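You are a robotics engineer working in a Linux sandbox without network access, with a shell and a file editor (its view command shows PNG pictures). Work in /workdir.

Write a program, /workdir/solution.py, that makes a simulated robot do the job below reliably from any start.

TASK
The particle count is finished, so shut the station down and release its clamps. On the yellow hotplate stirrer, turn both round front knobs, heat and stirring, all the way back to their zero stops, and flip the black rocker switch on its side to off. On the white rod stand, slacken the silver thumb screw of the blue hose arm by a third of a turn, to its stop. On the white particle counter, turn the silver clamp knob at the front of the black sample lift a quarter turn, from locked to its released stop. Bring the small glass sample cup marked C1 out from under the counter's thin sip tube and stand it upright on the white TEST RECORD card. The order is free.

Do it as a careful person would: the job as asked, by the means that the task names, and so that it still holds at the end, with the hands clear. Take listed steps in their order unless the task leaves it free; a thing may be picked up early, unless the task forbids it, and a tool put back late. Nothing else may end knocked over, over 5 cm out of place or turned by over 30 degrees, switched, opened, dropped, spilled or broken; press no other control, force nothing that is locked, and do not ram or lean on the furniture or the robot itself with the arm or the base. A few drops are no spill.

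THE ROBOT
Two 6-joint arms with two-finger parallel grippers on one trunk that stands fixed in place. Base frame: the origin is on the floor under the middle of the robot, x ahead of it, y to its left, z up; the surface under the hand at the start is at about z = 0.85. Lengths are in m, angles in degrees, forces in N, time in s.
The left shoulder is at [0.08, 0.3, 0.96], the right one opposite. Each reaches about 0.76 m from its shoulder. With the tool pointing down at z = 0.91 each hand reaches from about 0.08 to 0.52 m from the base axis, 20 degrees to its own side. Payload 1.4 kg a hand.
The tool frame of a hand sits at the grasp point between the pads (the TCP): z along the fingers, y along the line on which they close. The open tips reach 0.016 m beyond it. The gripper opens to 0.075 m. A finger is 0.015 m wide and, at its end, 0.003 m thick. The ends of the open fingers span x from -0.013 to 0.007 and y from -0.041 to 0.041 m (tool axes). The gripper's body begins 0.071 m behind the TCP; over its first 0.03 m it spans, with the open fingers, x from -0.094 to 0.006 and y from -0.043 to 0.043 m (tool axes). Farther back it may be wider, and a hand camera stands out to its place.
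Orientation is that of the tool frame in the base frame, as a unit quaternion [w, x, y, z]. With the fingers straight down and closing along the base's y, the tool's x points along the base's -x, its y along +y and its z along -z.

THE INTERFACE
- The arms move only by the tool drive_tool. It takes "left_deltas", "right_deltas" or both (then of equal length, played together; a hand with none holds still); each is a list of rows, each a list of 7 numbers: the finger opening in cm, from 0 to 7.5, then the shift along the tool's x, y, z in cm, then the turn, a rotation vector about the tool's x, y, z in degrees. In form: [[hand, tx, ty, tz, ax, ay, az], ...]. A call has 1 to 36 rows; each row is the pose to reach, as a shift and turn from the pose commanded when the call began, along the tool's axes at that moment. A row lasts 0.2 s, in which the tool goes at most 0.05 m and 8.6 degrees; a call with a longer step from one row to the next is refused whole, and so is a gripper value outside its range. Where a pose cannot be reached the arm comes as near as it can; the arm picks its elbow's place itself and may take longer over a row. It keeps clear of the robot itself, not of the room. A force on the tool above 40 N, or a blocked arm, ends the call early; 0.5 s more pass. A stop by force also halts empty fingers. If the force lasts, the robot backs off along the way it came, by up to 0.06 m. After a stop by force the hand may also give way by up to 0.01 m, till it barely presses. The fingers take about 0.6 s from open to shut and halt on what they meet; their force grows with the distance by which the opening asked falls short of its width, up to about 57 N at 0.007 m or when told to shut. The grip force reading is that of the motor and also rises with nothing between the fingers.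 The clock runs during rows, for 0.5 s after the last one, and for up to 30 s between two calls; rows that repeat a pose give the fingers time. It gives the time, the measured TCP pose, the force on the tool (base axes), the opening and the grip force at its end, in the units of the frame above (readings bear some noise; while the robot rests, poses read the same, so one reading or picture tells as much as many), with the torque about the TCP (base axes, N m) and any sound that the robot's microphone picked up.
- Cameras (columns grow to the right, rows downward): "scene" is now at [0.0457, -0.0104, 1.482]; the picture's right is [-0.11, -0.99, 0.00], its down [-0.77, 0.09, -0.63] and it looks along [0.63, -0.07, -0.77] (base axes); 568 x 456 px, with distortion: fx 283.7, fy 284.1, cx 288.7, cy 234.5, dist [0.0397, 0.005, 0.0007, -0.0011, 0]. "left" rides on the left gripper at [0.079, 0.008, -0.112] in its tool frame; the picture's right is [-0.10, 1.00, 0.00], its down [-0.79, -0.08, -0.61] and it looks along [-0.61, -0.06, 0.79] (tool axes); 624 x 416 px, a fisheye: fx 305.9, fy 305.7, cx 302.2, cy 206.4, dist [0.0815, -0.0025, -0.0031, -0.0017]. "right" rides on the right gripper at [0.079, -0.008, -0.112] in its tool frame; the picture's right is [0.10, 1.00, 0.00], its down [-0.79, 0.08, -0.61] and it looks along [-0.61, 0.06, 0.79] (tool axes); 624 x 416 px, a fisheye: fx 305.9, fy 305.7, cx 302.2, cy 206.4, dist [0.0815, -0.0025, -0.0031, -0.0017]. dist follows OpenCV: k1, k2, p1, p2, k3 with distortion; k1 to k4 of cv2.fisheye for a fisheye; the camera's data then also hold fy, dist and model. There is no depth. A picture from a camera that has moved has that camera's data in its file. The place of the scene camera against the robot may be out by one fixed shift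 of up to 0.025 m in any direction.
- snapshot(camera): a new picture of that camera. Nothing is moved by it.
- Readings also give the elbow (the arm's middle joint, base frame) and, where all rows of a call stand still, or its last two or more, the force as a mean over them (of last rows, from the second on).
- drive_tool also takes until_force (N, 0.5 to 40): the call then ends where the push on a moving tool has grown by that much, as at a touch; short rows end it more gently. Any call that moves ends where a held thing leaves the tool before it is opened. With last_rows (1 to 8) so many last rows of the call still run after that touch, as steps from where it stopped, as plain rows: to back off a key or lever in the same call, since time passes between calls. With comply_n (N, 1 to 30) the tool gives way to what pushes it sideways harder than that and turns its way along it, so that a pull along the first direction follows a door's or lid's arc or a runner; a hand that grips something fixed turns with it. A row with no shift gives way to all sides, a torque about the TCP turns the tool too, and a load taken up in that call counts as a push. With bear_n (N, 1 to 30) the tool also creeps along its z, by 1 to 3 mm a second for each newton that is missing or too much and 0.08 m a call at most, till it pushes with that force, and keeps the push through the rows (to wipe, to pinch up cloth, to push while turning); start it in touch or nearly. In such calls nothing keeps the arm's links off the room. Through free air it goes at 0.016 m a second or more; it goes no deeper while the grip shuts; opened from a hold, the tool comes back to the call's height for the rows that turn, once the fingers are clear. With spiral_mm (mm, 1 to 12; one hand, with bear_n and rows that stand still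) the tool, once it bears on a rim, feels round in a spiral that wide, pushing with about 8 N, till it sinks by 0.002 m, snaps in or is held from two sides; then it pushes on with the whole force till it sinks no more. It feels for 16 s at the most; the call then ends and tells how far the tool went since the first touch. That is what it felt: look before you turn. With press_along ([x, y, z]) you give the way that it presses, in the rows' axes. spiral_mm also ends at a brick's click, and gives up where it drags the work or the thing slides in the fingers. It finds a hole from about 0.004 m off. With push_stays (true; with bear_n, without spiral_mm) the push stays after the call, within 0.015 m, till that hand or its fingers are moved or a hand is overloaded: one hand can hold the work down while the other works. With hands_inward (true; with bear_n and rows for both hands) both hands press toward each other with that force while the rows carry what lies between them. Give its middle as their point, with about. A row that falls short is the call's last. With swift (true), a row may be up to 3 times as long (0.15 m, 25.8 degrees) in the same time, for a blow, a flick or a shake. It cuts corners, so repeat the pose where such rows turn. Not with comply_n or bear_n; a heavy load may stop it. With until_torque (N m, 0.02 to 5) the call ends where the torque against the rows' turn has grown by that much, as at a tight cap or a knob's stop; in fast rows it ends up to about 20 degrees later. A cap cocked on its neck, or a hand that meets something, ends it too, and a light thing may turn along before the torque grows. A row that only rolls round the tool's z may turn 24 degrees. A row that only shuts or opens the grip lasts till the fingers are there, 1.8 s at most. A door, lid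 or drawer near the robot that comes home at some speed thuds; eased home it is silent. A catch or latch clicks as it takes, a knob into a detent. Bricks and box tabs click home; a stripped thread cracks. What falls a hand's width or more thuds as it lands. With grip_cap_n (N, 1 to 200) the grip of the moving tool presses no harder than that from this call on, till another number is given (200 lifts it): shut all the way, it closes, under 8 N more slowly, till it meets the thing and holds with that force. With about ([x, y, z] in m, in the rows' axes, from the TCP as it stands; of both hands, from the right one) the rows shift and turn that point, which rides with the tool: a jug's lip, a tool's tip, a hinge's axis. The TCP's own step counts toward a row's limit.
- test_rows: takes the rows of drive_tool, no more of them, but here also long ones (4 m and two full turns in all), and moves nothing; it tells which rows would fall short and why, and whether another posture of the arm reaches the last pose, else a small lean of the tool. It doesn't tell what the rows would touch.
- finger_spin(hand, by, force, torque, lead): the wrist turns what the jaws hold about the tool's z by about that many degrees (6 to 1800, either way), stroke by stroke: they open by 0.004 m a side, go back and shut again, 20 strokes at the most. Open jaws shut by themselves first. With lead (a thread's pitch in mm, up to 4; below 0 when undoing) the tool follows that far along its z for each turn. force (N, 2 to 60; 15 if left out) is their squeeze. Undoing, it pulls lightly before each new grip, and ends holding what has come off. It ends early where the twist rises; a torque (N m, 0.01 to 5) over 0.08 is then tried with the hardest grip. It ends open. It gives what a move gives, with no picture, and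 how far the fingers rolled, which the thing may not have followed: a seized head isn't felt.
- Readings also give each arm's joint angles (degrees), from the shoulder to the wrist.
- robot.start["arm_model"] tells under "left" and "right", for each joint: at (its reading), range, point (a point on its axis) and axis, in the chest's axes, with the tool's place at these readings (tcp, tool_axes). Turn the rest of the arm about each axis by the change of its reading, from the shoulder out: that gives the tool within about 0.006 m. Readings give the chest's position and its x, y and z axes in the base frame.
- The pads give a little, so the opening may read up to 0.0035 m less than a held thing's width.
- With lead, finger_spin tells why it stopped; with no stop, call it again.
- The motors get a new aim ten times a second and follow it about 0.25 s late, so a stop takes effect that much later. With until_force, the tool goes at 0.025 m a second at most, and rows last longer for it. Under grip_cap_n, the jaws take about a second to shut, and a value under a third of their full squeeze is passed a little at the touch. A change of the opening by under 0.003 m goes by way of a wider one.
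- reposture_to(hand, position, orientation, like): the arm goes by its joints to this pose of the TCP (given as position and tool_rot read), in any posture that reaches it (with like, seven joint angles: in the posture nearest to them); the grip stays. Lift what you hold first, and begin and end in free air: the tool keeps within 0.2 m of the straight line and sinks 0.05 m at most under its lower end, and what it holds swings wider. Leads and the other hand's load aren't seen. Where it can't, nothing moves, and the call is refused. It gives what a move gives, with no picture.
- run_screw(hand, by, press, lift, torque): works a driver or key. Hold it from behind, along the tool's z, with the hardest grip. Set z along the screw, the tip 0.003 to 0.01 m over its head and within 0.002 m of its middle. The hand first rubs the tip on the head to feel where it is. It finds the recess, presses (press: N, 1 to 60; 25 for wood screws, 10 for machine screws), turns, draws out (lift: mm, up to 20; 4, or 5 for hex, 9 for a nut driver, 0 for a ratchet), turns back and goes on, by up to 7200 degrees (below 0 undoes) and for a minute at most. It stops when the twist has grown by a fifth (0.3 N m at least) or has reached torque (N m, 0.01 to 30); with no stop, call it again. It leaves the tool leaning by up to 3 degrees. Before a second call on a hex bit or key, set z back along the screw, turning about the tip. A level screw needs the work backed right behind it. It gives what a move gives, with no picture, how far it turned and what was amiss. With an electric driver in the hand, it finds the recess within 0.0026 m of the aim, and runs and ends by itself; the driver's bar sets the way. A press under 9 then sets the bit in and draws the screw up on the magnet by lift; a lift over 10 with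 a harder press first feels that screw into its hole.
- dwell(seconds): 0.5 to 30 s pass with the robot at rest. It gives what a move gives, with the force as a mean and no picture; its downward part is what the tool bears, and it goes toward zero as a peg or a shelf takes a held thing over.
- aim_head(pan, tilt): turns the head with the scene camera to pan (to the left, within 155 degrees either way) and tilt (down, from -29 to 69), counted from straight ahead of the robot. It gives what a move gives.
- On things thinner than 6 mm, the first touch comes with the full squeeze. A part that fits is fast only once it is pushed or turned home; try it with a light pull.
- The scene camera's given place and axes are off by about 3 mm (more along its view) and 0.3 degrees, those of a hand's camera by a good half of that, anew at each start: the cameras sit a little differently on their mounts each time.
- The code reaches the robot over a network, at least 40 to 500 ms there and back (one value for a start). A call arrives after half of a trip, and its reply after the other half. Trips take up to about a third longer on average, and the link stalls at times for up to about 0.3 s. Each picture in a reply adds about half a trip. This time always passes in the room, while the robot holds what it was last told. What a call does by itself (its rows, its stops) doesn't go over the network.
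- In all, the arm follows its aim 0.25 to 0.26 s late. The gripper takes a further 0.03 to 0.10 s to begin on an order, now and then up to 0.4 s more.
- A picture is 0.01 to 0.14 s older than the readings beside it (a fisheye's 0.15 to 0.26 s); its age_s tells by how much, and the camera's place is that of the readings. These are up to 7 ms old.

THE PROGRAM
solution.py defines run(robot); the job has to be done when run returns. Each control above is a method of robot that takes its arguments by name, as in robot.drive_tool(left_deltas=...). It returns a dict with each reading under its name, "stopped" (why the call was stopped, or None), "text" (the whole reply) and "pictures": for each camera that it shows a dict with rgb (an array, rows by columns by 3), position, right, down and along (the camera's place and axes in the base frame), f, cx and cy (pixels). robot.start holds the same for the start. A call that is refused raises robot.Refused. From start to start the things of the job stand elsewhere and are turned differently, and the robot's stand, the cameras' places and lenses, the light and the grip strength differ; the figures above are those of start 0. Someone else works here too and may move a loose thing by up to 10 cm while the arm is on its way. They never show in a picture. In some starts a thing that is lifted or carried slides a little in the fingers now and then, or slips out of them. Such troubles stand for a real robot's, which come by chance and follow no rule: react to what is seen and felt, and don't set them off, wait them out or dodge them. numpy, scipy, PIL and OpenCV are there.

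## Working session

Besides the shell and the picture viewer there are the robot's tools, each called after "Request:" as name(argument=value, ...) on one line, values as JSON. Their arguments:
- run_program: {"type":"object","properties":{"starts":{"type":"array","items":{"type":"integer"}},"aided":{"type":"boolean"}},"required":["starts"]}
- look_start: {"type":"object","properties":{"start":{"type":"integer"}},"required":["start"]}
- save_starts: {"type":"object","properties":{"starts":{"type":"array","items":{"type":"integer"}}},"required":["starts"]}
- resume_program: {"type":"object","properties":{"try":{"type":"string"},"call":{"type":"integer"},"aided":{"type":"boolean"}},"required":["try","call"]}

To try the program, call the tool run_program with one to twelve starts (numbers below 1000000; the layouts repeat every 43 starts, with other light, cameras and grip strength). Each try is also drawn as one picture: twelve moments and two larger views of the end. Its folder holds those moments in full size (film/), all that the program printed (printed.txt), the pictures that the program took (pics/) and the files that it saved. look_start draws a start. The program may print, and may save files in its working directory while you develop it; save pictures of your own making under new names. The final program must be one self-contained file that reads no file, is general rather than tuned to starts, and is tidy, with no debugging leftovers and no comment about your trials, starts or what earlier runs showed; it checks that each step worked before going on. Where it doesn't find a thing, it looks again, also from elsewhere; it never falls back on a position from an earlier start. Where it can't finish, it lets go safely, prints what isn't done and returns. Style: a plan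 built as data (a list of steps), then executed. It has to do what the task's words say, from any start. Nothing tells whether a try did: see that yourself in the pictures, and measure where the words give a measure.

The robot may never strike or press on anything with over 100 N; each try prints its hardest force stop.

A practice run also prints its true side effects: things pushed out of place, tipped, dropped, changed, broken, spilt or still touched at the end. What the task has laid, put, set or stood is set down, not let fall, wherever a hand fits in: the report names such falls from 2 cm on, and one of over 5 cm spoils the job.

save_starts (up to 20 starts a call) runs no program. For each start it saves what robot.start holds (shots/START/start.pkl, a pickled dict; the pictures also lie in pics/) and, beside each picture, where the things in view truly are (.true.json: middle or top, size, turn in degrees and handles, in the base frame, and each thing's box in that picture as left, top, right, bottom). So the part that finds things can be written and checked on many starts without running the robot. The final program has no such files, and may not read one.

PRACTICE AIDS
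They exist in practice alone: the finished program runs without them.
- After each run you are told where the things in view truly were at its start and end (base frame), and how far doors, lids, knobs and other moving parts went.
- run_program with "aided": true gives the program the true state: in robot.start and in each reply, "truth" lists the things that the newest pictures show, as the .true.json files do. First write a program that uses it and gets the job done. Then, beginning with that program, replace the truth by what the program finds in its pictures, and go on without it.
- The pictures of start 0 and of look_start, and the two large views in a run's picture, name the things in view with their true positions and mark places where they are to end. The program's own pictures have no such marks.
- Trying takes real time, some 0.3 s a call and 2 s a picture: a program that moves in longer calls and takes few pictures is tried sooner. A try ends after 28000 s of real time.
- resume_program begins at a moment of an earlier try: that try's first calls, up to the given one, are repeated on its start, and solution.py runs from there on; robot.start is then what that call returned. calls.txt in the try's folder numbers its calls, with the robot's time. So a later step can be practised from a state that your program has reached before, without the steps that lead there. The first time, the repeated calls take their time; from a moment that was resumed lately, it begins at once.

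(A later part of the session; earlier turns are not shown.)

```bash
cd /workdir && cat src/h_steps.py
```

```text
# ---------------------------------------------------------------- finding the devices

def survey(cell):
    """Get the arms out of the way and find the three devices with the head camera."""
    belief = cell.belief
    for hand in cell.hands:
        rise = BENCH_Z + 0.115 - hand.pose[2, 3]
        if rise > 0:
            hand.glide(shift(0, 0, rise) @ hand.aim, step=0.025)
    for picture in cell.overviews():
        for name in [name for name in LANDMARKS if name not in belief.origin]:
            if any(belief.search(picture, name, guesses, standing(0.012, 4))
                   for guesses in landmark_guesses(picture, name)):
                belief.blur(belief.part[name], standing(0.007, 1.2))
        missing = [name for name in LANDMARKS if name not in belief.origin]
        if not missing:
            return
    raise Trouble(f"not found: {', '.join(missing)}")


def reach(cell, hand, name, offset, opening):
    """Bring the open hand to `offset` on a thing, which is measured twice more on the way in."""
    planned = cell.pose(name) @ offset
    planned_strain = strain(hand.arm.joints(planned))

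    def measured():
        cell.measure(hand, name)
        target = cell.pose(name) @ offset
        if (np.linalg.norm(target[:3, 3] - planned[:3, 3]) > 0.012
                or strain(hand.arm.joints(target)) > planned_strain + 8):
            raise Trouble(f"the {name} is not where it was")
        return target

    hand.grip = opening
    hand.go_to(drawn_back(planned, FAR))
    hand.settle(drawn_back(measured(), NEAR), tolerance=0.004)
    target = measured()
    hand.settle(drawn_back(target, 0.7 * NEAR), tolerance=0.002)
    try:
        hand.settle(target, step=0.008)
    except Trouble:
        hand.let_go(opening)
        raise


# ---------------------------------------------------------------- turning dials

MOST_STROKES = 6
OVERTURN, LONGEST_STROKE = 15.0, 150.0
STOP_LAG = 1.3


def turn_dial(cell, dial, wanted, sink=0.0):
    """Grip a dial and turn it anticlockwise, then lower it if it is to sink.

    Returns how far the fingers turned and whether they felt a stop.
    """
    stroke = cell.prepared(dial.device, plan_stroke, dial, np.clip(wanted, 25, LONGEST_STROKE), sink)
    hand, opening = stroke.hand, dial.width + 2 * FINGER_GAP
    reach(cell, hand, dial.device, dial.frame @ stroke.grasp, opening)
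    axis = cell.pose(dial.device) @ dial.frame
    held = inverse(hand.pose) @ axis
    try:
        hand.squeeze(dial.squeeze)
        if not hand.holds(dial.width):
            raise Trouble(f"the fingers missed the {dial.name}")
        start = hand.pose
        angles = np.minimum(np.arange(5, stroke.degrees + 10, 5), stroke.degrees)
        poses = axis @ turn(Z, -angles) @ inverse(axis) @ hand.aim
        hand.move(hand.arm.joints(poses))
        turned = -rotvec(hand.pose @ inverse(start)) @ axis[:3, 2]
        if sink:
            hand.lower_until_it_rests(axis[2, 3] - sink + hand.pose[2, 3] - (hand.pose @ held)[2, 3])
        return turned, stroke.degrees - turned > STOP_LAG
    finally:
        if sink:
            cell.belief.lower(dial.device, axis[2, 3] - (hand.pose @ held)[2, 3], sink / 3)
        hand.let_go(opening)


def zero_knob(cell, dial):
    def pointer(picture):
        return pointer_angle(picture, cell.pose("hotplate"), dial)

    left = cell.inspect("hotplate", pointer)
    for _ in range(MOST_STROKES):
        turned, at_stop = turn_dial(cell, dial, left + OVERTURN)
        driven_home = at_stop or turned > left + OVERTURN / 2
        left = cell.inspect("hotplate", pointer)
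        if driven_home and left < 5:
            return
    raise Trouble(f"it still stands at {left:.0f} degrees")


def slacken_screw(cell):
    """Turn the thumb screw to its stop. The hose arm is loose then, and is let down gently."""
    for _ in range(MOST_STROKES):
        still_up = cell.pose("stand")[2, 3] > BENCH_Z - HOSE_ARM_DROP / 2
        turned, at_stop = turn_dial(cell, THUMB_SCREW, THUMB_SCREW.travel + OVERTURN - cell.screw_turned,
                                    sink=HOSE_ARM_DROP * still_up)
        cell.screw_turned += turned
        cell.inspect("stand")
        if cell.screw_turned > THUMB_SCREW.travel + (-8 if at_stop else 2 * OVERTURN):
            return
    raise Trouble("its stop is not reached")


def release_clamp(cell):
    belief, travel = cell.belief, CLAMP_KNOB.travel

    def lobes(picture):
        angle = star_angle(picture, cell.pose("counter"), belief.star_turned)
        return angle - 72 * (angle > travel + 8)

    for _ in range(MOST_STROKES):
        turned, at_stop = turn_dial(cell, CLAMP_KNOB, travel + OVERTURN - belief.star_turned)
        driven_home = at_stop or belief.star_turned + turned > travel + OVERTURN / 2
        belief.star_turned = min(belief.star_turned + turned, travel)
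        belief.star_turned = cell.inspect("counter", lobes)
        if driven_home and belief.star_turned > travel - 4:
            return
    raise Trouble(f"it stands at {belief.star_turned:.0f} degrees")


# ---------------------------------------------------------------- the switch

# Only a short stretch of the rocker tips it right over, so it is tapped at one place after another
# along the line of sight. The push (in the hotplate's axes) goes inward and to the rear.
TAPS = np.linspace(-0.005, 0.0195, 8)
TAP_FORCE = np.array([3.5, -4.5, 0.0])
ROCKER_OVER = -8
# Fingers that slant less reach farther, but would push a rocker that is over a little way back.
MOST_EASING = 8


def tap(hand, hotplate, touch):
    """Swing in to `touch`, push there and swing out; tells whether the fingertips kept their height."""
    for _ in range(3):
        hand.settle(swing(hand.arm, hotplate, PRESS_GAP) @ touch, step=0.008)
        hand.relax()
        if abs(hand.pose[2, 3] - touch[2, 3]) < 0.004:
            break
    outside = hand.target[0]
    try:
        hand.swing_to(hand.arm.joints(swing(hand.arm, hotplate, -PRESS_GAP) @ hand.aim)[0], step=0.3)
        return abs(hand.push(hotplate[:3, :3] @ TAP_FORCE)[2, 3] - touch[2, 3]) < 0.005
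    finally:
        hand.swing_to(outside, step=0.6)


def press_switch(cell, beyond):
    """Find the rocker and tap it, so far beyond its rear end; a tap that slips off is given again.
    Returns the rocker's tilt before and after."""
    press = cell.prepared("hotplate", plan_press)
    hand, hotplate = press.hand, cell.pose("hotplate")
    standoff = hotplate @ shift(SWITCH_BUTTON + SWITCH_STANDOFF) @ press.touch
    hand.grip = 0.0
    hand.go_to(standoff)
    before, offset, sight = find_rocker(cell.picture(hand), hotplate)
    with suppress(Trouble):
        spot = hotplate @ shift(SWITCH_BUTTON + offset + beyond * sight)
        touch = press.at(spot, easing=0 if before < ROCKER_OVER else MOST_EASING)
        hand.settle(swing(hand.arm, hotplate, 2 * PRESS_GAP) @ drawn_back(touch, 0.015), tolerance=0.004)
        if not tap(hand, hotplate, touch):
            tap(hand, hotplate, touch)
    hand.glide(standoff)
    return before, find_rocker(cell.picture(hand), hotplate)[0]


def switch_off(cell):
    """Tap the rocker until it has been tipped over and pressed home, and the displays are dark."""
    for beyond in TAPS:
        if any(tilt > ROCKER_OVER for tilt in press_switch(cell, beyond)):
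            reason = "the rocker is not right over"
        elif cell.inspect("hotplate", lambda picture: displays_lit(picture, cell.pose("hotplate"))):
            reason = "the displays are still lit"
        else:
            return
    raise Trouble(reason)


# ---------------------------------------------------------------- the cup

CUP_SQUEEZE = 14
# The fingers close by more than this when the cup slides down to its rim.
RIM_GIVE = 0.0008
MOST_HAULS = 6
# Places in front of the devices, in the counter's frame, about which the card is looked for.
CARD_SPOTS = [(-0.14, 0.28), (-0.14, 0.14), (-0.14, 0.42), (-0.14, 0.0), (-0.1, 0.56)]


def find_card(cell):
    """Measure the card where it was last, or else look for it along the bench."""
    if "card" in cell.belief.origin:
        with suppress(Trouble):
            return cell.inspect("card")
    for x, y in CARD_SPOTS:
        cell.belief.put("card", cell.pose("counter") @ shift(x, y, 0), CARD_SPREAD)
        with suppress(Trouble):
            return cell.inspect("card")
    del cell.belief.origin["card"]
    raise Trouble("the card is not found")


def find_cup(cell):
    """Measure the cup where it was last, on the lift's platform, or wherever the head sees it."""
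    def cup_nearby(picture):
        if not cell.makes_out(picture, "cup"):
            raise Trouble("the cup is not in view")

    if "cup" in cell.belief.origin:
        with suppress(Trouble):
            return cell.inspect("cup")
    with suppress(Trouble):
        return cell.inspect("counter", cup_nearby)
    for picture in cell.overviews():
        spots = cell.cup_spots(carry(cell.pose("counter"), (-0.1, 0.2, 0)), 0.3)
        if cell.belief.search(picture, "cup", spots, CUP_SPREAD):
            with suppress(Trouble):
                return cell.inspect("cup")
    raise Trouble("the cup is not found")


def carry_cup(cell, hand, grasp, goal):
    """Carry the held cup until it hangs over `goal`, feeling at each stop whether it is still held."""
    _, stops = plan_way(cell, hand, hand.pose @ inverse(grasp), grasp, goal)
    if not stops:
        raise Trouble("there is no clear way for the cup")
    width = hand.read("opening")
    for pose in stops:
        hand.settle(pose @ grasp, step=0.012, tolerance=0.002)
        if hand.read("opening") < width - RIM_GIVE:
            raise Trouble("the cup has slipped")


def haul_cup(cell, haul):
    """Grip the cup, carry it low to its goal and set it down by feel."""
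    hand = haul.hand
    reach(cell, hand, "cup", haul.grasp, haul.opening)
    grasp = inverse(cell.pose("cup")) @ hand.pose
    try:
        hand.squeeze(CUP_SQUEEZE)
        if not hand.holds(2 * CUP_RADIUS):
            raise Trouble("the fingers missed the cup")
        carry_cup(cell, hand, grasp, haul.goal)
        if haul.to_card and cell.makes_out(cell.picture(hand), "card"):
            if np.linalg.norm(card_middle(cell) - haul.goal) > 0.003:
                carry_cup(cell, hand, grasp, card_middle(cell))
    finally:
        with suppress(Trouble):
            if hand.holds(2 * CUP_RADIUS):
                hand.lower_until_it_rests(haul.goal[2] + hand.pose[2, 3] - (hand.pose @ inverse(grasp))[2, 3])
        cup = hand.pose @ inverse(grasp)
        level = PLATFORM_Z if on_platform(cell, cup) else 0
        cell.belief.put("cup", on_bench(*cup[:2, 3], heading(cell.pose("counter"))) @ shift(0, 0, level),
                        CUP_SPREAD)
        hand.let_go(haul.opening)


def cup_is_on_card(cell):
    cup = cell.pose("cup")
    offset = carry(inverse(cell.pose("card")), cup[:3, 3])[:2]
    return (np.abs(offset) < CARD_HALF - CUP_RADIUS + 0.002).all()


def move_cup(cell):
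    reason = "it is not on the card"
    for hauls in range(MOST_HAULS + 1):
        find_cup(cell)
        find_card(cell)
        if cup_is_on_card(cell):
            return
        if hauls < MOST_HAULS:
            try:
                haul_cup(cell, cell.prepared("counter", plan_haul))
            except Trouble as trouble:
                reason = trouble
    raise Trouble(reason)


def clear_hands(cell):
    for hand in cell.hands:
        hand.grip = FULL_OPENING
        hand.park()
```

```bash
cd /workdir && cat src/d3_belief.py src/d2_models.py
```

```text
# ---------------------------------------------------------------- what is believed about robot and things

# Standard deviations (m, degrees). The last six of an arm or of the head are play, which
# changes from picture to picture.
ARM_SPREAD = np.r_[0.008, 0.005, 0.004, [0.4] * 3, 0.5, 0.8, 0.8, 3, 2, 3, [0.0013] * 3, [0.45] * 3]
HEAD_SPREAD = np.r_[[0.012] * 3, [0.4] * 3, [0.002] * 3, [0.15] * 3]
LEAST_SUPPORT = 22


def standing(across, yaw, height=0.001):
    """Standard deviations of the pose of a thing that stands upright."""
    return np.array([across, across, height, 0.15, 0.15, yaw])


class Belief:
    """A Kalman filter over the errors of the arms and of the head, and the poses of the things."""

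    def __init__(self):
        self.spreads = {"left": ARM_SPREAD, "right": ARM_SPREAD, "scene": HEAD_SPREAD,
                        **{name: standing(0.012, 3) for name in MODELS}}
        ends = np.cumsum([len(spread) for spread in self.spreads.values()])
        self.part = {name: np.arange(end - len(spread), end)
                     for (name, spread), end in zip(self.spreads.items(), ends)}
        self.mean = np.zeros(ends[-1])
        self.covariance = np.diag(np.concatenate(list(self.spreads.values())) ** 2)
        self.origin = {}
        self.posture = {}
        self.star_turned = 0.0

    def arm(self, side):
        return Arm(side, self.mean[self.part[side]])

    def pose(self, name, mean=None):
        mean = self.mean if mean is None else mean
        return moved(self.origin[name], MODELS[name].pivot, mean[self.part[name]])

    def camera(self, picture, mean):
        errors = mean[self.part[picture.camera]]
        if picture.camera in SIDES:
            return Arm(picture.camera, errors).tool(picture.joints) @ picture.mount
        return moved(picture.reported, 0 * X, errors[:6] + errors[6:])

    def blur(self, indices, spread, keep=1.0):
        self.mean[indices] *= keep
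        self.covariance[indices] *= keep
        self.covariance[:, indices] *= keep
        self.covariance[indices, indices] += np.square(spread)

    def put(self, name, pose, spread):
        """Start afresh with a thing, from a guess at its pose."""
        self.origin[name] = pose
        self.blur(self.part[name], spread, keep=0.0)

    def lower(self, name, distance, spread):
        """A thing has sunk by about this much."""
        self.origin[name] = shift(0, 0, -distance) @ self.origin[name]
        self.blur(self.part[name][2:3], spread)

    def take_in(self, picture):
        """Allow for the play that has changed since this camera's last picture."""
        keep = 0.0
        if picture.camera in SIDES:
            before = self.posture.get(picture.camera, picture.joints)
            keep = 0.75 * np.exp(-np.linalg.norm(picture.joints - before) / 25)
            self.posture[picture.camera] = picture.joints
        self.blur(self.part[picture.camera][-6:],
                  self.spreads[picture.camera][-6:] * np.sqrt(1 - keep ** 2), keep)
        picture.frame = self.camera(picture, self.mean)

    def apparent_step(self, picture, name, mean):
        """How far from its expected pose a thing would seem to be if `mean` were true, and
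        how that changes with the state."""
        pivot, expected = MODELS[name].pivot, self.pose(name)

        def step(state):
            T = picture.frame @ inverse(self.camera(picture, state)) @ self.pose(name, state)
            return np.r_[carry(T, pivot) - carry(expected, pivot), rotvec(T @ inverse(expected))]

        here, slopes = step(mean), np.zeros((6, len(mean)))
        for k in np.r_[self.part[picture.camera], self.part[name]]:
            slopes[:, k] = (step(mean + 1e-5 * np.eye(len(mean))[k]) - here) / 1e-5
        return here, slopes

    def fit(self, picture, name, guesses=None):
        """Fit a thing within what is unknown about it; None where it is not made out."""
        model = MODELS[name]
        edges, share = (model.near, model.near_share) if picture.fisheye else (model.far, model.far_share)
        if name == "counter":
            edges = np.r_[edges, star_edges(self.star_turned)]
        slopes = self.apparent_step(picture, name, self.mean)[1]
        fit = fit_edges(picture, edges, model.pivot, self.pose(name) if guesses is None else guesses,
                        slopes @ self.covariance @ slopes.T)
        return fit if fit.share > share and fit.support > LEAST_SUPPORT else None

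    def update(self, picture, name, fit):
        mean = self.mean
        for _ in range(3):
            step, slopes = self.apparent_step(picture, name, mean)
            expected = slopes @ self.covariance @ slopes.T
            gain = self.covariance @ slopes.T @ inverse(expected)
            mean = self.mean + gain @ (fit.step - step + slopes @ (mean - self.mean))
        self.covariance -= gain @ (expected - fit.covariance) @ gain.T
        self.covariance = (self.covariance + self.covariance.T) / 2
        self.mean = mean
        picture.frame = self.camera(picture, mean)

    def observe(self, picture, name, doubt=0.0):
        """Learn from a thing in a picture, if it is made out there. `doubt` widens the search."""
        before = self.covariance.copy()
        for part in (picture.camera, name):
            self.blur(self.part[part], doubt * self.spreads[part])
        fit = self.fit(picture, name)
        if fit:
            self.update(picture, name, fit)
        else:
            self.covariance = before
        return fit

    def search(self, picture, name, guesses, spread):
        """As observe(), for a thing that may be anywhere near any of the guesses."""
        before = self.mean.copy(), self.covariance.copy(), dict(self.origin)
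        self.put(name, guesses[len(guesses) // 2], spread)
        fit = self.fit(picture, name, guesses)
        if fit:
            self.put(name, moved(fit.guess, MODELS[name].pivot, fit.step * [1, 1, 0, 0, 0, 1]), 2 * spread)
            fit = self.observe(picture, name)
        if not fit:
            self.mean, self.covariance, self.origin = before
        return fit


# ---------------------------------------------------------------- edge models of the things

DISPLAY = (0.0284, 0.0492), (0.0299, 0.0849)
KNOB_TOP = 0.0165


def mm(*corners):
    return np.array(corners) / 1000


def mirrored(edges):
    """The same edges on the other side of y = 0."""
    edges = edges.copy()
    edges["point"] *= [1, -1, 1]
    edges["along"] *= [-1, 1, -1]
    edges["facing"] *= [1, -1, 1]
    return edges


def hotplate_edges():
    yellow = dict(channel=WARMTH, sign=1, step=0.008)
    marks = dict(channel=WARMTH, sign=-1, facing=[Z], frame=PANEL)
    knob = dict(facing=[Z], frame=PANEL @ shift(0, 0.042, 0), weight=0.6)
    side = np.r_[
        edge(mm((62, 97, -3), (-28, 97, -3)), facing=[Z, -Y], radius=0.0044, frame=PANEL, **yellow),
        edge(mm((325, 100.5, 41), (88, 100.5, 41), (62.5, 100.5, 47.7)), facing=[Y], **yellow),
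        edge(mm((20, 100.5, 35.4), (-15, 100.5, 22.3)), facing=[Y], **yellow),
        edge(mm((110, 90.5, 64), (300, 90.5, 64)), facing=[Z, Y], weight=0.6, **yellow),
        edge(rectangle(*DISPLAY), **marks),
        edge(ring(0.0152, KNOB_TOP), **knob),
        edge(ring(0.0175, 0.001), **knob)]
    switch = shift(0.127, 0.105, 0.0515) @ turn(X, -90)
    return np.r_[
        side, mirrored(side),
        edge(mm((-29, 95, -5.7), (-29, -95, -5.7)), facing=[Z], radius=0.0044, frame=PANEL, **yellow),
        edge(mm((103, -85, 64), (103, 85, 64)), facing=[Z], **yellow),
        edge(rectangle((0.0245, 0.0362), (-0.0192, 0.0192)), **marks),
        edge(rectangle((-0.0107, 0.0107), (-0.0052, 0.0052)), WARMTH, -1, [Z], step=0.002, frame=switch)]


def stand_edges(rod_sign=0):
    screw = shift(0, 0, SCREW_Z) @ turn(Y, -90)
    hose = mm((13, 20, 316), (15.8, 55, 327), (21.8, 92, 340.4), (23.7, 106, 342.3), (26, 122, 339.7))
    return np.r_[
        rod(mm((10.6, -20, 215), (10.6, -20, 284)), 0.0072, sign=rod_sign),
        rod(mm((10.6, -20, 326), (10.6, -20, 410)), 0.0072, sign=rod_sign),
        edge(ring(0.0117, 0.019), step=0.002, frame=screw),
        edge(rectangle((-0.008, 0.0155), (-0.032, 0.0136), -0.001), step=0.003, frame=screw),
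        rod(hose, 0.0058, WARMTH, -1, step=0.004),
        rod(mm((26.3, 137.1, 332.1), (25.6, 141.9, 326.2)), 0.0072, WARMTH, 1, step=0.002),
        rod(mm((25, 145.9, 321.2), (24, 153.1, 312.3)), 0.0041, WARMTH, 1, step=0.002)]


def stand_outline():
    """The stand as the head camera makes it out."""
    return np.r_[
        stand_edges(rod_sign=1)[::2],
        rod(mm((10.6, -20, 40), (10.6, -20, 215)), 0.0072, sign=1, step=0.012),
        rod(mm((10.6, -20, 410), (10.6, -20, 600)), 0.0072, sign=1, step=0.012),
        edge(rectangle((-0.0375, 0.2075), (-0.115, 0.035), 0.024), step=0.015)]


def star_edges(turned):
    """The five lobes of the clamp knob, after it has been turned so far anticlockwise."""
    lobes = 0.0172 + 0.0027 * np.cos(5 * np.radians(np.linspace(0, 360, 121)))
    face = shift(-0.0516, 0, 0.052) @ turn(Y, -90) @ turn(Z, turned - 90)
    return edge(ring(lobes), step=0.002, frame=face)


def counter_edges():
    back = ring(0.0128, 0.0235, 0, 90) + (0.0216, 0.1407, 0)
    front = ring(0.0128, 0.0196, 90, 180) + (-0.0366, 0.1407, 0)
    return np.r_[
        edge([(0.0344, 0.03, 0.0235), *back, (-0.0366, 0.1535, 0.0235)], sign=-1, facing=[Z]),
        edge([*front, (-0.0494, 0.03, 0.0196)], sign=-1, facing=[-X]),
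        rod(mm((7.2, 0.4, 36), (7.2, 0.4, 68)), 0.0186, sign=-1, step=0.004),
        edge(ring(0.0179, 0.0704, 250, 110) + (0.0072, 0.0004, 0), sign=-1, facing=[-X], step=0.003),
        rod(mm((5.8, 0.4, 78), (5.8, 0.4, 270)), 0.0131, step=0.01),
        rod(mm((-7.3, 99, 69), (-7.5, 101.9, 115)), 0.0013, sign=1, step=0.006),
        edge(mm((-15.7, 190, 282.4), (-15.7, -35, 282.4)), sign=1, step=0.012),
        edge(mm((-15.7, -40.4, 285), (-15.7, -40.4, 440)), step=0.012),
        edge(rectangle((0.2828, 0.3058), (-0.0282, 0.0207)), WARMTH, 1,
             frame=shift(-0.0157, 0, 0) @ turn(Y, -90))]


def counter_outline():
    """The counter as the head camera makes it out."""
    return np.r_[
        counter_edges(),
        edge(rectangle((-0.0157, 0.325), (-0.0404, 0.196), 0.445), step=0.018),
        edge(mm((-15.7, 196, 285), (-15.7, 196, 440)), step=0.012)]


def cup_edges():
    return np.r_[rod(ring(0.0272, 0.0355), 0.0011, sign=1),
                 rod(ring(0.0263, 0.0021), 0.0015, sign=1, weight=0.7),
                 rod(mm((0, 0, 4), (0, 0, 33)), 0.0284, step=0.003)]


def card_edges():
    border = edge(rectangle(*np.outer(CARD_HALF, (-1, 1)), CARD_THICKNESS), sign=1, step=0.007)
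    lines = [rod(mm((-55, y, 2), (55, y, 2)), 0.0003, sign=-1, step=0.012)
             for y in (8.7, 0.4, -7.9, -16.2, -24.5)]
    letters = [rod(mm((x, 17, 2), (x, 25.5, 2)), 0.0011, sign=-1, step=0.003)
               for x in (-45.3, -39.3, -18.5, -9, 1, 31.3, 41.3)]
    title = rod(mm((-48, 21.1, 2), (48, 21.1, 2)), 0.0045, sign=-1, step=0.006)
    return np.concatenate([border, *lines, *letters, title])


@dataclass
class Model:
    """The point about which a thing is fitted; its edges, and the least share of them that
    counts as seeing it, for a hand camera (near) and for the head camera (far)."""
    pivot: tuple
    near: np.ndarray
    near_share: float
    far: np.ndarray = None
    far_share: float = None


MODELS = {
    "hotplate": Model((0.02, 0, 0.05), hotplate_edges(), 0.22, hotplate_edges(), 0.33),
    "stand": Model((-0.015, 0, SCREW_Z), stand_edges(), 0.3, stand_outline(), 0.45),
    "counter": Model((-0.044, 0, 0.052), counter_edges(), 0.3, counter_outline(), 0.38),
    "cup": Model((0, 0, 0.02), cup_edges(), 0.35, cup_edges(), 0.6),
    "card": Model((0, 0, 0), card_edges(), 0.3),
}
```

```bash
cd /workdir && cat src/d1_fit.py
```

```text
# ---------------------------------------------------------------- fitting edge models to pictures

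LIGHT, WARMTH = 0, 1
DIRECTIONS = 16
EDGE = np.dtype([("point", float, 3), ("along", float, 3), ("facing", float, (2, 3)),
                 ("radius", float), ("channel", int), ("sign", int), ("weight", float)])


def edge(corners, channel=LIGHT, sign=0, facing=(), radius=0.0, step=0.005, weight=1.0,
         frame=np.eye(4)):
    """Samples along a line of corners.

    `sign` tells whether the channel is higher (1) or lower (-1) on its left, or either (0).
    It shows only from the side of each `facing` direction. With a radius, it is the
    right-hand outline of a rod along that line.
    """
    corners = carry(frame, corners)
    lengths = np.r_[0, np.cumsum(np.linalg.norm(np.diff(corners, axis=0), axis=1))]
    count = max(round(lengths[-1] / step), 1)
    marks = (np.arange(count) + 0.5) * lengths[-1] / count
    samples = np.zeros(count, EDGE)
    samples["point"] = np.transpose([np.interp(marks, lengths, axis) for axis in corners.T])
    samples["along"] = unit(np.diff(corners, axis=0))[np.searchsorted(lengths, marks) - 1]
    samples["facing"][:, :len(facing)] = unit(np.reshape(facing, (-1, 3))) @ frame[:3, :3].T
    for name, value in dict(radius=radius, channel=channel, sign=sign, weight=weight).items():
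        samples[name] = value
    return samples


def rod(corners, radius, *arguments, **options):
    """Both outlines of a rod, or of a thin line; their left is the inside."""
    return np.r_[edge(corners, *arguments, radius=radius, **options),
                 edge(corners[::-1], *arguments, radius=radius, **options)]


def ring(radius, z=0.0, start=0.0, end=360.0):
    """Corners of an anticlockwise arc about the z axis; the radius may vary along it."""
    angles = np.radians(np.linspace(start, end, 121))
    return np.c_[radius * np.cos(angles), radius * np.sin(angles), np.full(121, z)]


def rectangle(xs, ys, z=0.0):
    return [(xs[i], ys[j], z) for i, j in ((0, 0), (1, 0), (1, 1), (0, 1), (0, 0))]


class Picture:
    """A camera picture with its lens and its edges; `free` marks where no arm is in the way.

    `frame` is the camera's pose: first as reported, later as it is believed to be.
    """

    def __init__(self, camera, data):
        axes = Rotation.from_matrix(np.c_[data["right"], data["down"], data["along"]])
        self.camera = camera
        self.frame = self.reported = shift(data["position"]) @ turn(axes.as_rotvec(degrees=True))
        self.focal = float(data["f"]), float(data["fy"])
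        self.centre = float(data["cx"]), float(data["cy"])
        self.fisheye = data["model"] == "fisheye"
        self.lens = [float(k) for k in data["dist"][:4 if self.fisheye else 2]]
        self.slack = 4 if self.fisheye else 2
        self.rgb = np.asarray(data["rgb"], np.float32)
        self.size = np.array(self.rgb.shape[1::-1])
        total = self.rgb.sum(-1)
        self.channels = [np.sqrt(total / 3 + 20),
                         4 * (self.rgb[..., 0] - self.rgb[..., 2]) / (total + 60)]
        self.slopes = np.array([
            [cv2.Sobel(cv2.GaussianBlur(channel, (0, 0), 0.7), -1, *order, scale=1 / 8)
             for order in ((1, 0), (0, 1))] for channel in self.channels])
        self.free = np.pad(np.ones(self.size[::-1] - 6, np.uint8), 3)
        self.joints = self.mount = None

    def ride_on(self, tool, joints, opening):
        """Note the hand that carries the camera, and hide its fingers."""
        self.joints, self.mount = joints, inverse(tool) @ self.frame
        parts = [[(x, sign * (opening / 2 + y), z) for z, back, front, thickness in FINGER
                  for x in (back, front) for y in (0, thickness)]
                 + [(0.016, sign * (opening / 2 + 0.025), -0.068)] for sign in (-1, 1)]
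        parts.append(list(product((0.01, -0.01), (-0.048, 0, 0.048), (-0.066, -0.11))))
        for part in parts:
            outline = cv2.convexHull(self.project(carry(tool, part)).astype(np.int32))
            cv2.fillConvexPoly(self.free, outline, 0)
        self.free = cv2.erode(self.free, np.ones((9, 9), np.uint8))

    def hide_balls(self, centres, radii):
        depths = carry(inverse(self.frame), centres)[:, 2]
        for pixel, depth, radius in zip(self.project(centres), depths, radii):
            if depth > 0.1:
                cv2.circle(self.free, tuple(map(int, pixel)), int(self.focal[0] * radius / depth), 0, -1)

    def through_lens(self, points):
        """Pixels of points given in the camera's frame."""
        x, y, z = np.moveaxis(points, -1, 0)
        out = np.sqrt(x * x + y * y) + 1e-9
        ideal = np.arctan2(out, z) if self.fisheye else out / np.maximum(z, 0.01)
        squared, bend = np.minimum(ideal, 1.6) ** 2, 0
        for k in self.lens[::-1]:
            bend = (bend + k) * squared
        scale = ideal * (1 + bend) / out
        return np.stack([x * scale * self.focal[0] + self.centre[0],
                         y * scale * self.focal[1] + self.centre[1]], -1)

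    def project(self, points):
        return self.through_lens(carry(inverse(self.frame), points))

    def at_height(self, pixels, z):
        """The points at height z that lie behind these pixels of the head camera."""
        flat = (np.asarray(pixels, float) - self.centre) / self.focal
        straight = flat
        for _ in range(5):
            squared = (straight ** 2).sum(-1, keepdims=True)
            straight = flat / (1 + squared * (self.lens[0] + squared * self.lens[1]))
        rays = np.c_[straight, np.ones(len(straight))] @ self.frame[:3, :3].T
        return self.frame[:3, 3] + rays * (z - self.frame[2, 3]) / rays[:, 2:]

    def cells(self, pixels):
        """Flat indices of the nearest pixels; those outside the picture land on its border."""
        u, v = (np.clip(pixels[..., k] + 0.5, 0, int(self.size[k]) - 1).astype(np.int32) for k in (0, 1))
        return v * self.size[0] + u

    def shows(self, pixels):
        return self.free.ravel()[self.cells(pixels)] > 0

    def sample(self, image, pixels):
        return map_coordinates(image, [pixels[..., 1], pixels[..., 0]], order=1, mode="nearest")

    def trace(self, edges, poses):
        """For each pose: the edge points in the camera's frame, their left in the picture,
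        and whether they face the camera."""
        T = inverse(self.frame) @ poses
        sight = edges["point"] - inverse(T)[..., None, :3, 3]
        distance = np.linalg.norm(sight, axis=-1, keepdims=True)
        right = np.cross(sight, edges["along"])
        off_axis = np.linalg.norm(right, axis=-1, keepdims=True)
        radius = edges["radius"][:, None]
        radius = np.hypot(radius, (radius > 0) * distance * 0.8 / self.focal[0])
        points = edges["point"] + right * radius / np.sqrt(
            np.maximum(off_axis ** 2 - radius ** 2, 1e-6))
        ahead = carry(T, points + 0.001 * edges["along"])
        points = carry(T, points)
        left = unit(self.through_lens(ahead) - self.through_lens(points))[..., ::-1] * [1, -1]
        facing = np.einsum("...nj,nkj->...nk", sight / distance, edges["facing"])
        seen = ((facing <= -0.08 * np.abs(edges["facing"]).max(-1)).all(-1)
                & (off_axis > 0.25 * distance)[..., 0])
        return points, left, seen

    @cached_property
    def nearby_edges(self):
        """By channel, signedness and direction: how much more of an edge lies near each
        pixel than lies about there anyway."""
        def above_chance(near):
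            return 100 * self.free * (cv2.GaussianBlur(near, (0, 0), self.slack / 2)
                                      - 0.8 * cv2.blur(near, (10 * self.slack + 1,) * 2))

        disc = cv2.getStructuringElement(cv2.MORPH_ELLIPSE, (2 * self.slack - 1,) * 2)
        maps = np.zeros((2, 2, DIRECTIONS, *self.free.shape), np.int8)
        for channel, (du, dv) in enumerate(self.slopes):
            for k in range(DIRECTIONS // 2):
                cos, sin = np.float32([f(2 * np.pi * k / DIRECTIONS) for f in (np.cos, np.sin)])
                across, aslant = du * cos + dv * sin, dv * cos - du * sin
                up, down = (cv2.dilate(edge_strength(sign * across, aslant) * self.free, disc)
                            for sign in (1, -1))
                maps[channel, 0, k::DIRECTIONS // 2] = above_chance(np.maximum(up, down))
                maps[channel, 1, k::DIRECTIONS // 2] = above_chance(up), above_chance(down)
        return maps.ravel()

    def rough_scores(self, edges, pose, pivot, steps):
        """How well the edges fit, to within a few pixels, after each small step from a pose."""
        points, left, seen = self.trace(edges, pose)
        edges, points, left = edges[seen], points[seen], left[seen]
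        angle = np.arctan2(left[:, 1], left[:, 0]) + np.pi * (edges["sign"] < 0)
        plane = ((2 * edges["channel"] + (edges["sign"] != 0)) * DIRECTIONS
                 + np.round(angle / (2 * np.pi) * DIRECTIONS).astype(int) % DIRECTIONS)
        axes = self.frame[:3, None, :3]
        levers = points - carry(inverse(self.frame) @ pose, pivot)
        basis = np.float32([points, *(axes + 0 * points), *np.radians(np.cross(axes, levers))])
        return np.concatenate([
            self.nearby_edges[plane * self.free.size + self.cells(self.through_lens(
                np.tensordot(np.float32(np.c_[np.ones(len(some)), some]), basis, 1)))] @ edges["weight"]
            for some in np.array_split(steps, len(steps) // 200 + 1)]) / 100

    def match(self, edges, poses, reach):
        """Search across each edge: its place and left, the best edge's offset and strength,
        and the weight of those in view."""
        points, left, seen = self.trace(edges, poses)
        pixels = self.through_lens(points)
        steps = np.arange(-reach - 0.5, reach + 0.6, 0.5)
        probes = pixels[..., None, :] + steps[:, None] * left[..., None, :]
        channel = np.broadcast_to(edges["channel"][:, None], probes.shape[:-1])
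        slope = np.stack([map_coordinates(slopes, [channel, probes[..., 1], probes[..., 0]], order=1)
                          for slopes in self.slopes.swapaxes(0, 1)], -1)
        across = (slope * left[..., None, :]).sum(-1)
        aslant = (slope * (left[..., ::-1] * [1, -1])[..., None, :]).sum(-1)
        sign = edges["sign"][:, None]
        across = np.where(sign == 0, np.abs(across), sign * across)
        before, here, after = across[..., :-2], across[..., 1:-1], across[..., 2:]
        strength = edge_strength(here, aslant[..., 1:-1]) * ((here >= before) & (here > after))
        offset = steps[1:-1] + 0.25 * (after - before) / np.maximum(2 * here - before - after, 1e-6)
        best = np.argmax(strength * np.maximum(here, 0) ** 0.25
                         * np.exp(-0.5 * (steps[1:-1] / reach * 1.3) ** 2), -1)[..., None]
        offset, strength = (np.take_along_axis(a, best, -1)[..., 0] for a in (offset, strength))
        return (pixels, left, np.clip(offset, -reach, reach), strength,
                edges["weight"] * seen * self.shows(pixels))


def edge_strength(across, aslant):
    """From 0 to 1: how clearly a slope runs across an edge."""
    across = np.maximum(across, 0) ** 2
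    return across / (across + 6 * aslant ** 2 + 0.02)


@dataclass
class Fit:
    """A fitted pose as a step from a guess. `support` is the weight of the edges that were
    found where they should be, and `share` their part of all those in view."""
    guess: np.ndarray
    step: np.ndarray
    covariance: np.ndarray
    share: float
    support: float


def moved(poses, pivot, steps):
    """Poses after steps (shift, then rotation vector, in base axes) about a point of theirs."""
    centre = (poses @ np.r_[pivot, 1])[..., :3]
    return shift(centre + steps[..., :3]) @ turn(steps[..., 3:]) @ shift(-centre) @ poses


def likely_steps(covariance, pace):
    """A grid of the shifts that a covariance allows, each with the turns that may go with it."""
    variances, axes = np.linalg.eigh(covariance[:3, :3])
    reach = 3.2 * np.sqrt(variances) + pace
    shifts = np.transpose(grid(*[pace * np.arange(-(r // pace), r // pace + 1) for r in reach]))
    shifts = shifts[np.linalg.norm(shifts / reach, axis=1) <= 1.05] @ axes.T
    gain = covariance[3:, :3] @ inverse(covariance[:3, :3] + pace ** 2 * np.eye(3))
    variances, axes = np.linalg.eigh(covariance[3:, 3:] - gain @ covariance[:3, 3:])
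    twists = [0 * X] + [sign * 1.2 * np.sqrt(variance) * axis for sign in (-1, 1)
                        for variance, axis in zip(variances, axes.T) if variance > 4]
    return np.concatenate([np.c_[shifts, shifts @ gain.T + twist] for twist in twists])


def fit_edges(picture, edges, pivot, guesses, covariance, candidates=10):
    """The pose near one of the guesses at which a model's edges lie best on the picture's."""
    guesses = np.reshape(guesses, (-1, 4, 4))
    stiffness = inverse(covariance)

    def surprise(steps):
        return np.einsum("ki,ij,kj->k", steps, stiffness, steps)

    distance = np.linalg.norm(carry(guesses, [pivot])[:, 0] - picture.frame[:3, 3], axis=-1)
    pace = 1.4 * picture.slack * np.median(distance) / picture.focal[0]
    tried = likely_steps(covariance, pace)
    sparse = edges[::len(edges) // (200 if len(guesses) < 100 else 60) + 1]
    scores = np.array([picture.rough_scores(sparse, guess, pivot, tried) for guess in guesses])
    scores -= 0.3 * np.log1p(surprise(tried))
    origins, steps = [], []
    for _ in range(candidates):
        g, k = np.unravel_index(np.argmax(scores), scores.shape)
        origins.append(guesses[g])
        steps.append(tried[k])
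        scores[g, np.linalg.norm(tried[:, :3] - tried[k, :3], axis=1) < 1.8 * pace] = -np.inf
    origins, steps = np.array([*origins, origins[0]]), np.array([*steps, np.zeros(6)])

    nudges = np.diag(np.r_[[1e-4] * 3, [0.02] * 3])
    for reach in np.maximum(picture.slack * np.array([2, 1.5, 1.5, 1, 1, 0.75, 0.5, 0.5]), 1.5):
        pixels, left, offset, strength, weight = picture.match(edges, moved(origins, pivot, steps), reach)
        nudged = moved(origins[:, None], pivot, steps[:, None] + nudges)
        change = picture.through_lens(picture.trace(edges, nudged)[0]) - pixels[:, None]
        jacobian = (change * left[:, None]).sum(-1) / nudges.diagonal()[:, None]
        prior = stiffness / np.maximum(surprise(steps) / 16, 1)[:, None, None]
        update = np.zeros_like(steps)
        for _ in range(4):
            miss = offset - np.einsum("kin,ki->kn", jacobian, update)
            trust = 0.3 * weight * strength / (1 + (miss / (0.35 * reach)) ** 2) ** 2 / (reach / 2) ** 2
            weighted = jacobian * trust[:, None]
            information = weighted @ jacobian.transpose(0, 2, 1)
            update = np.linalg.solve(information + prior,
                                     weighted @ offset[..., None] - prior @ steps[..., None])[..., 0]
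        steps = steps + update
    support, weight = agreement(picture, edges, moved(origins, pivot, steps))
    best = np.argmax(support - 0.2 * weight - 8 * np.log1p(surprise(steps) / 16))
    return Fit(origins[best], steps[best], inverse(information[best] + stiffness),
               support[best] / max(weight[best], 1), support[best])


def agreement(picture, edges, poses):
    """The weight of the edges found where they should be, and of all those in view."""
    _, _, offset, strength, weight = picture.match(edges, poses, 2.0)
    return (weight * strength * np.exp(-0.5 * offset ** 2)).sum(-1), weight.sum(-1)
```

```bash
cd /workdir && cat dev/c2.py dev/c4.py dev/mk.sh dev/spy.py; ls runs | tail -20
```

```text
from pt import *
from multiprocessing import Pool
def one(s):
    P=places(s)
    if 'cup' not in P or 'card' not in P: return '%d missing %s'%(s,[k for k in ('cup','card') if k not in P])
    c=cell(s); t=time.process_time()
    try: h=plan_haul(c,c.hands)
    except Trouble as e: return '%d %s'%(s,e)
    dt=time.process_time()-t; W=plan_way(c,h.hand,c.pose('cup'),h.grasp,h.goal)[1]
    K=c.pose('counter'); G=c.pose('cup')@h.grasp; arm=h.hand.arm
    def gaps(T,op): 
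        q=arm.joints(T); d={}
        for so in c.solids(without='cup'): d[so.name]=min(d.get(so.name,99),round(1000*float(arm.clearance(q,op,[so]).min()),1))
        return ' '.join('%s %.1f'%(k,v) for k,v in sorted(d.items(),key=lambda x:x[1])[:2])
    z=(inverse(K)@G)[:3,2]
    return '%2d cup %s %s op %.0f pitch %.0f yaw %.0f tcp %s card %d | in: %s | shut: %s  %.1fs'%(s,np.round(1000*carry(inverse(K),c.pose('cup')[:3,3])[:2]),h.hand.side[0],1000*h.opening,np.degrees(np.arcsin(-z[2])),np.degrees(np.arctan2(z[1],z[0])),np.round(1000*np.array([np.hypot(*h.grasp[:2,3]),h.grasp[2,3]])),h.to_card,gaps(np.array([drawn_back(G,b) for b in np.arange(0,0.081,0.005)]),h.opening),gaps(G,0.056)+' | way: '+gaps(np.concatenate([between(a,b,0.005) for a,b in zip(W,W[1:])])@h.grasp,0.056)+' out %s'%np.round(1000*carry(inverse(K),W[1][:3,3])[:2]),dt)
if __name__=='__main__':
    with Pool(2) as p:
        for l in p.map(one,range(43)): print(l)
from pt import *
import json,cv2,glob
def load(f):
    d=json.load(open(f[:-4]+'.json')); d['rgb']=cv2.imread(f)[...,::-1].copy(); return Picture('right',d)
run='runs/050_start7020/pics/'
c=cell(11); h=c.hands[1]
st=c.reading; mount=inverse(h.reported)@Picture('right',st['pictures']['right']).frame
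for n in (149,152,163,166,176,179,186,189,196,199):
    p=load(run+'%d_right.png'%n); T=p.frame@inverse(mount); p.ride_on(T,h.motors.joints(T),0.075)
    b=c.belief; b.put('cup',places(11)['cup'],CUP_SPREAD); b.take_in(p)
    sl=b.apparent_step(p,'cup',b.mean)[1]; m=MODELS['cup']
    f=fit_edges(p,m.near,m.pivot,b.pose('cup'),sl@b.covariance@sl.T)
    print(n,'share %.2f support %.0f'%(f.share,f.support),np.round(f.step*[1000,1000,1000,1,1,1],1))
cd /workdir; cat src/*.py > solution.py; python -m pyflakes solution.py 2>/dev/null; [ "$1" = clean ] || cat dev/spy.py >> solution.py; python -c "import solution"; rm -rf __pycache__; wc -l solution.py


# ---- development logging
import pickle, traceback, time
LOG = []
TRUTH = {}
def _where(n=4):
    return '>'.join(x.name for x in traceback.extract_stack()[:-2] if x.filename == __file__ and x.name not in ('run', 'attempt', 'move', 'follow', 'call', 'g', '<genexpr>', '<lambda>', '_obs', '_follow', '_say', 'command', '_where'))[-60:]
class Spy:
    def __init__(s, r): s.r = r; s.start = r.start; s.Refused = r.Refused; s.n = 0; s.last = r.start
    def __getattr__(s, k):
        f = getattr(s.r, k)
        def g(**kw):
            out = f(**kw); s.n += 1
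            for t in out.get('truth') or []: TRUTH[t['name']] = t
            e = dict(kind=k, n=s.n, kw=kw, out={a: b for a, b in out.items() if a != 'pictures'}, where=_where())
            if k == 'snapshot': e['reading'] = s.last
            else: s.last = e['out']
            if out.get('stopped'): print('STOPPED', s.n, out['stopped'])
            for l in out.get('text', '').split('\n'):
                if 'sound' in l or 'heard' in l or 'short' in l: print('  !', s.n, l)
            LOG.append(e); return out
        return g
def _say(self, point=None):
    print('%3d %6.1f %s %-40s lag %s rot %s el %.0f op %.1f F %s z %.4f' % (self.cell.robot.n, self.cell.reading['time'], self.side[0], _where()[-40:], np.round(1000 * (self.lag if point is None else self.pose[:3, 3] - point), 1), np.round(rotvec(inverse(self.aim) @ self.pose), 1), self.joints[2], 1000 * self.read('opening'), self.read('wrist_force'), self.pose[2, 3]))
_m0, _t0 = Hand.move, Hand.trim
def _follow(self, postures, **kw):
    _m0(self, postures, **kw); _say(self)
def _obs(self, point, tolerance):
    n = self.cell.robot.n
    try: _t0(self, point, tolerance)
    finally:
        if self.cell.robot.n > n: print('    trimmed x%d' % (self.cell.robot.n - n), np.round(1000 * (self.pose[:3, 3] - point), 1))
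Hand.move, Hand.trim = _follow, _obs
_fe0 = fit_edges
def fit_edges(picture, edges, pivot, guesses, covariance):
    t = time.process_time(); f = _fe0(picture, edges, pivot, guesses, covariance)
    name = [n for n, m in MODELS.items() if m.pivot == pivot][0]; m = MODELS[name]
    ok = f.share > (m.near_share if picture.fisheye else m.far_share) and f.support > LEAST_SUPPORT
    print('%3d   FIT %s %s %s %.2f %3.0f m2 %.1f step %s n %d %.1fs' % (SPY.n, picture.camera, name, 'ok' if ok else 'BAD', f.share, f.support, f.step @ inverse(covariance) @ f.step, np.round(f.step * [1000, 1000, 1000, 1, 1, 1], 1), len(np.reshape(guesses, (-1, 4, 4))), time.process_time() - t))
    LOG.append(dict(kind='fit', n=SPY.n, name=name, ok=ok, frame=picture.frame, pose=moved(f.guess, pivot, f.step), share=f.share, support=f.support, covariance=covariance, guesses=guesses, star=CELL.belief.star_turned, camera=picture.camera))
    return f
def _wrap(name):
    f0 = globals()[name]
    def g(*a, **k):
        t = time.process_time(); r = f0(*a, **k)
        if isinstance(r, Stroke): d = '%s %.0f lean %.0f' % (r.hand.side, r.degrees, np.degrees(np.arccos(r.grasp[2, 2])))
        elif isinstance(r, Press): d = '%s %s' % (r.hand.side, np.round(r.touch[:3, 2], 2))
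        elif isinstance(r, Haul): d = '%s %s op %.3f card %s cup in C %s' % (r.hand.side, np.round(r.grasp[:3, 2], 2), r.opening, r.to_card, np.round(carry(inverse(CELL.pose('counter')), CELL.pose('cup')[:3, 3]), 3))
        elif name == 'turn_dial': d = '%s %.1f %s' % (a[1].name, r[0], r[1])
        elif name == 'cup_is_on_card': d = '%s %s' % (r, np.round(1000 * carry(inverse(CELL.pose('card')), CELL.pose('cup')[:3, 3]), 1))
        elif name == 'tap': d = '%s(%s)' % (r, TRUTH.get('stirrer power switch', {}).get('now'))
        elif name == 'find_rocker': d = '%s(%s) %s' % (r[0], TRUTH.get('stirrer power switch', {}).get('now'), np.round(1000 * r[1][1:], 1))
        else: d = r
        print('%3d   RES %s %s %.1fs' % (SPY.n, name, d, time.process_time() - t)); return r
    globals()[name] = g
for _n in ('pointer_angle', 'displays_lit', 'star_angle', 'turn_dial', 'plan_stroke', 'plan_press', 'tap', 'find_rocker', 'plan_haul', 'cup_is_on_card'): _wrap(_n)
def _ti(self, *a):
    Exception.__init__(self, *a); print('%3d   TROUBLE %s @ %s' % (SPY.n, a[0], _where()))
Trouble.__init__ = _ti
_ci = Cell.__init__
def _cell(self, robot):
    global CELL
    CELL = self; _ci(self, robot)
Cell.__init__ = _cell
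_run = run
def run(robot):
    global SPY
    SPY = Spy(robot); LOG.clear()
    try:
        _run(SPY); CELL.picture()
        for side in SIDES: print('ARM', side, np.round(CELL.belief.mean[CELL.belief.part[side]][:12] * np.r_[[1000] * 3, [1] * 9], 1))
    finally: pickle.dump(LOG, open('log.pkl', 'wb')); print(' ' * 2500)
048_start6031
048_start6034
048_start6036
048_start6039
048_start6044
048_start6049
048_start6054
049_start5012
050_start7009
050_start7010
050_start7011
050_start7012
050_start7013
050_start7014
050_start7015
050_start7016
050_start7017
050_start7018
050_start7019
050_start7020
```

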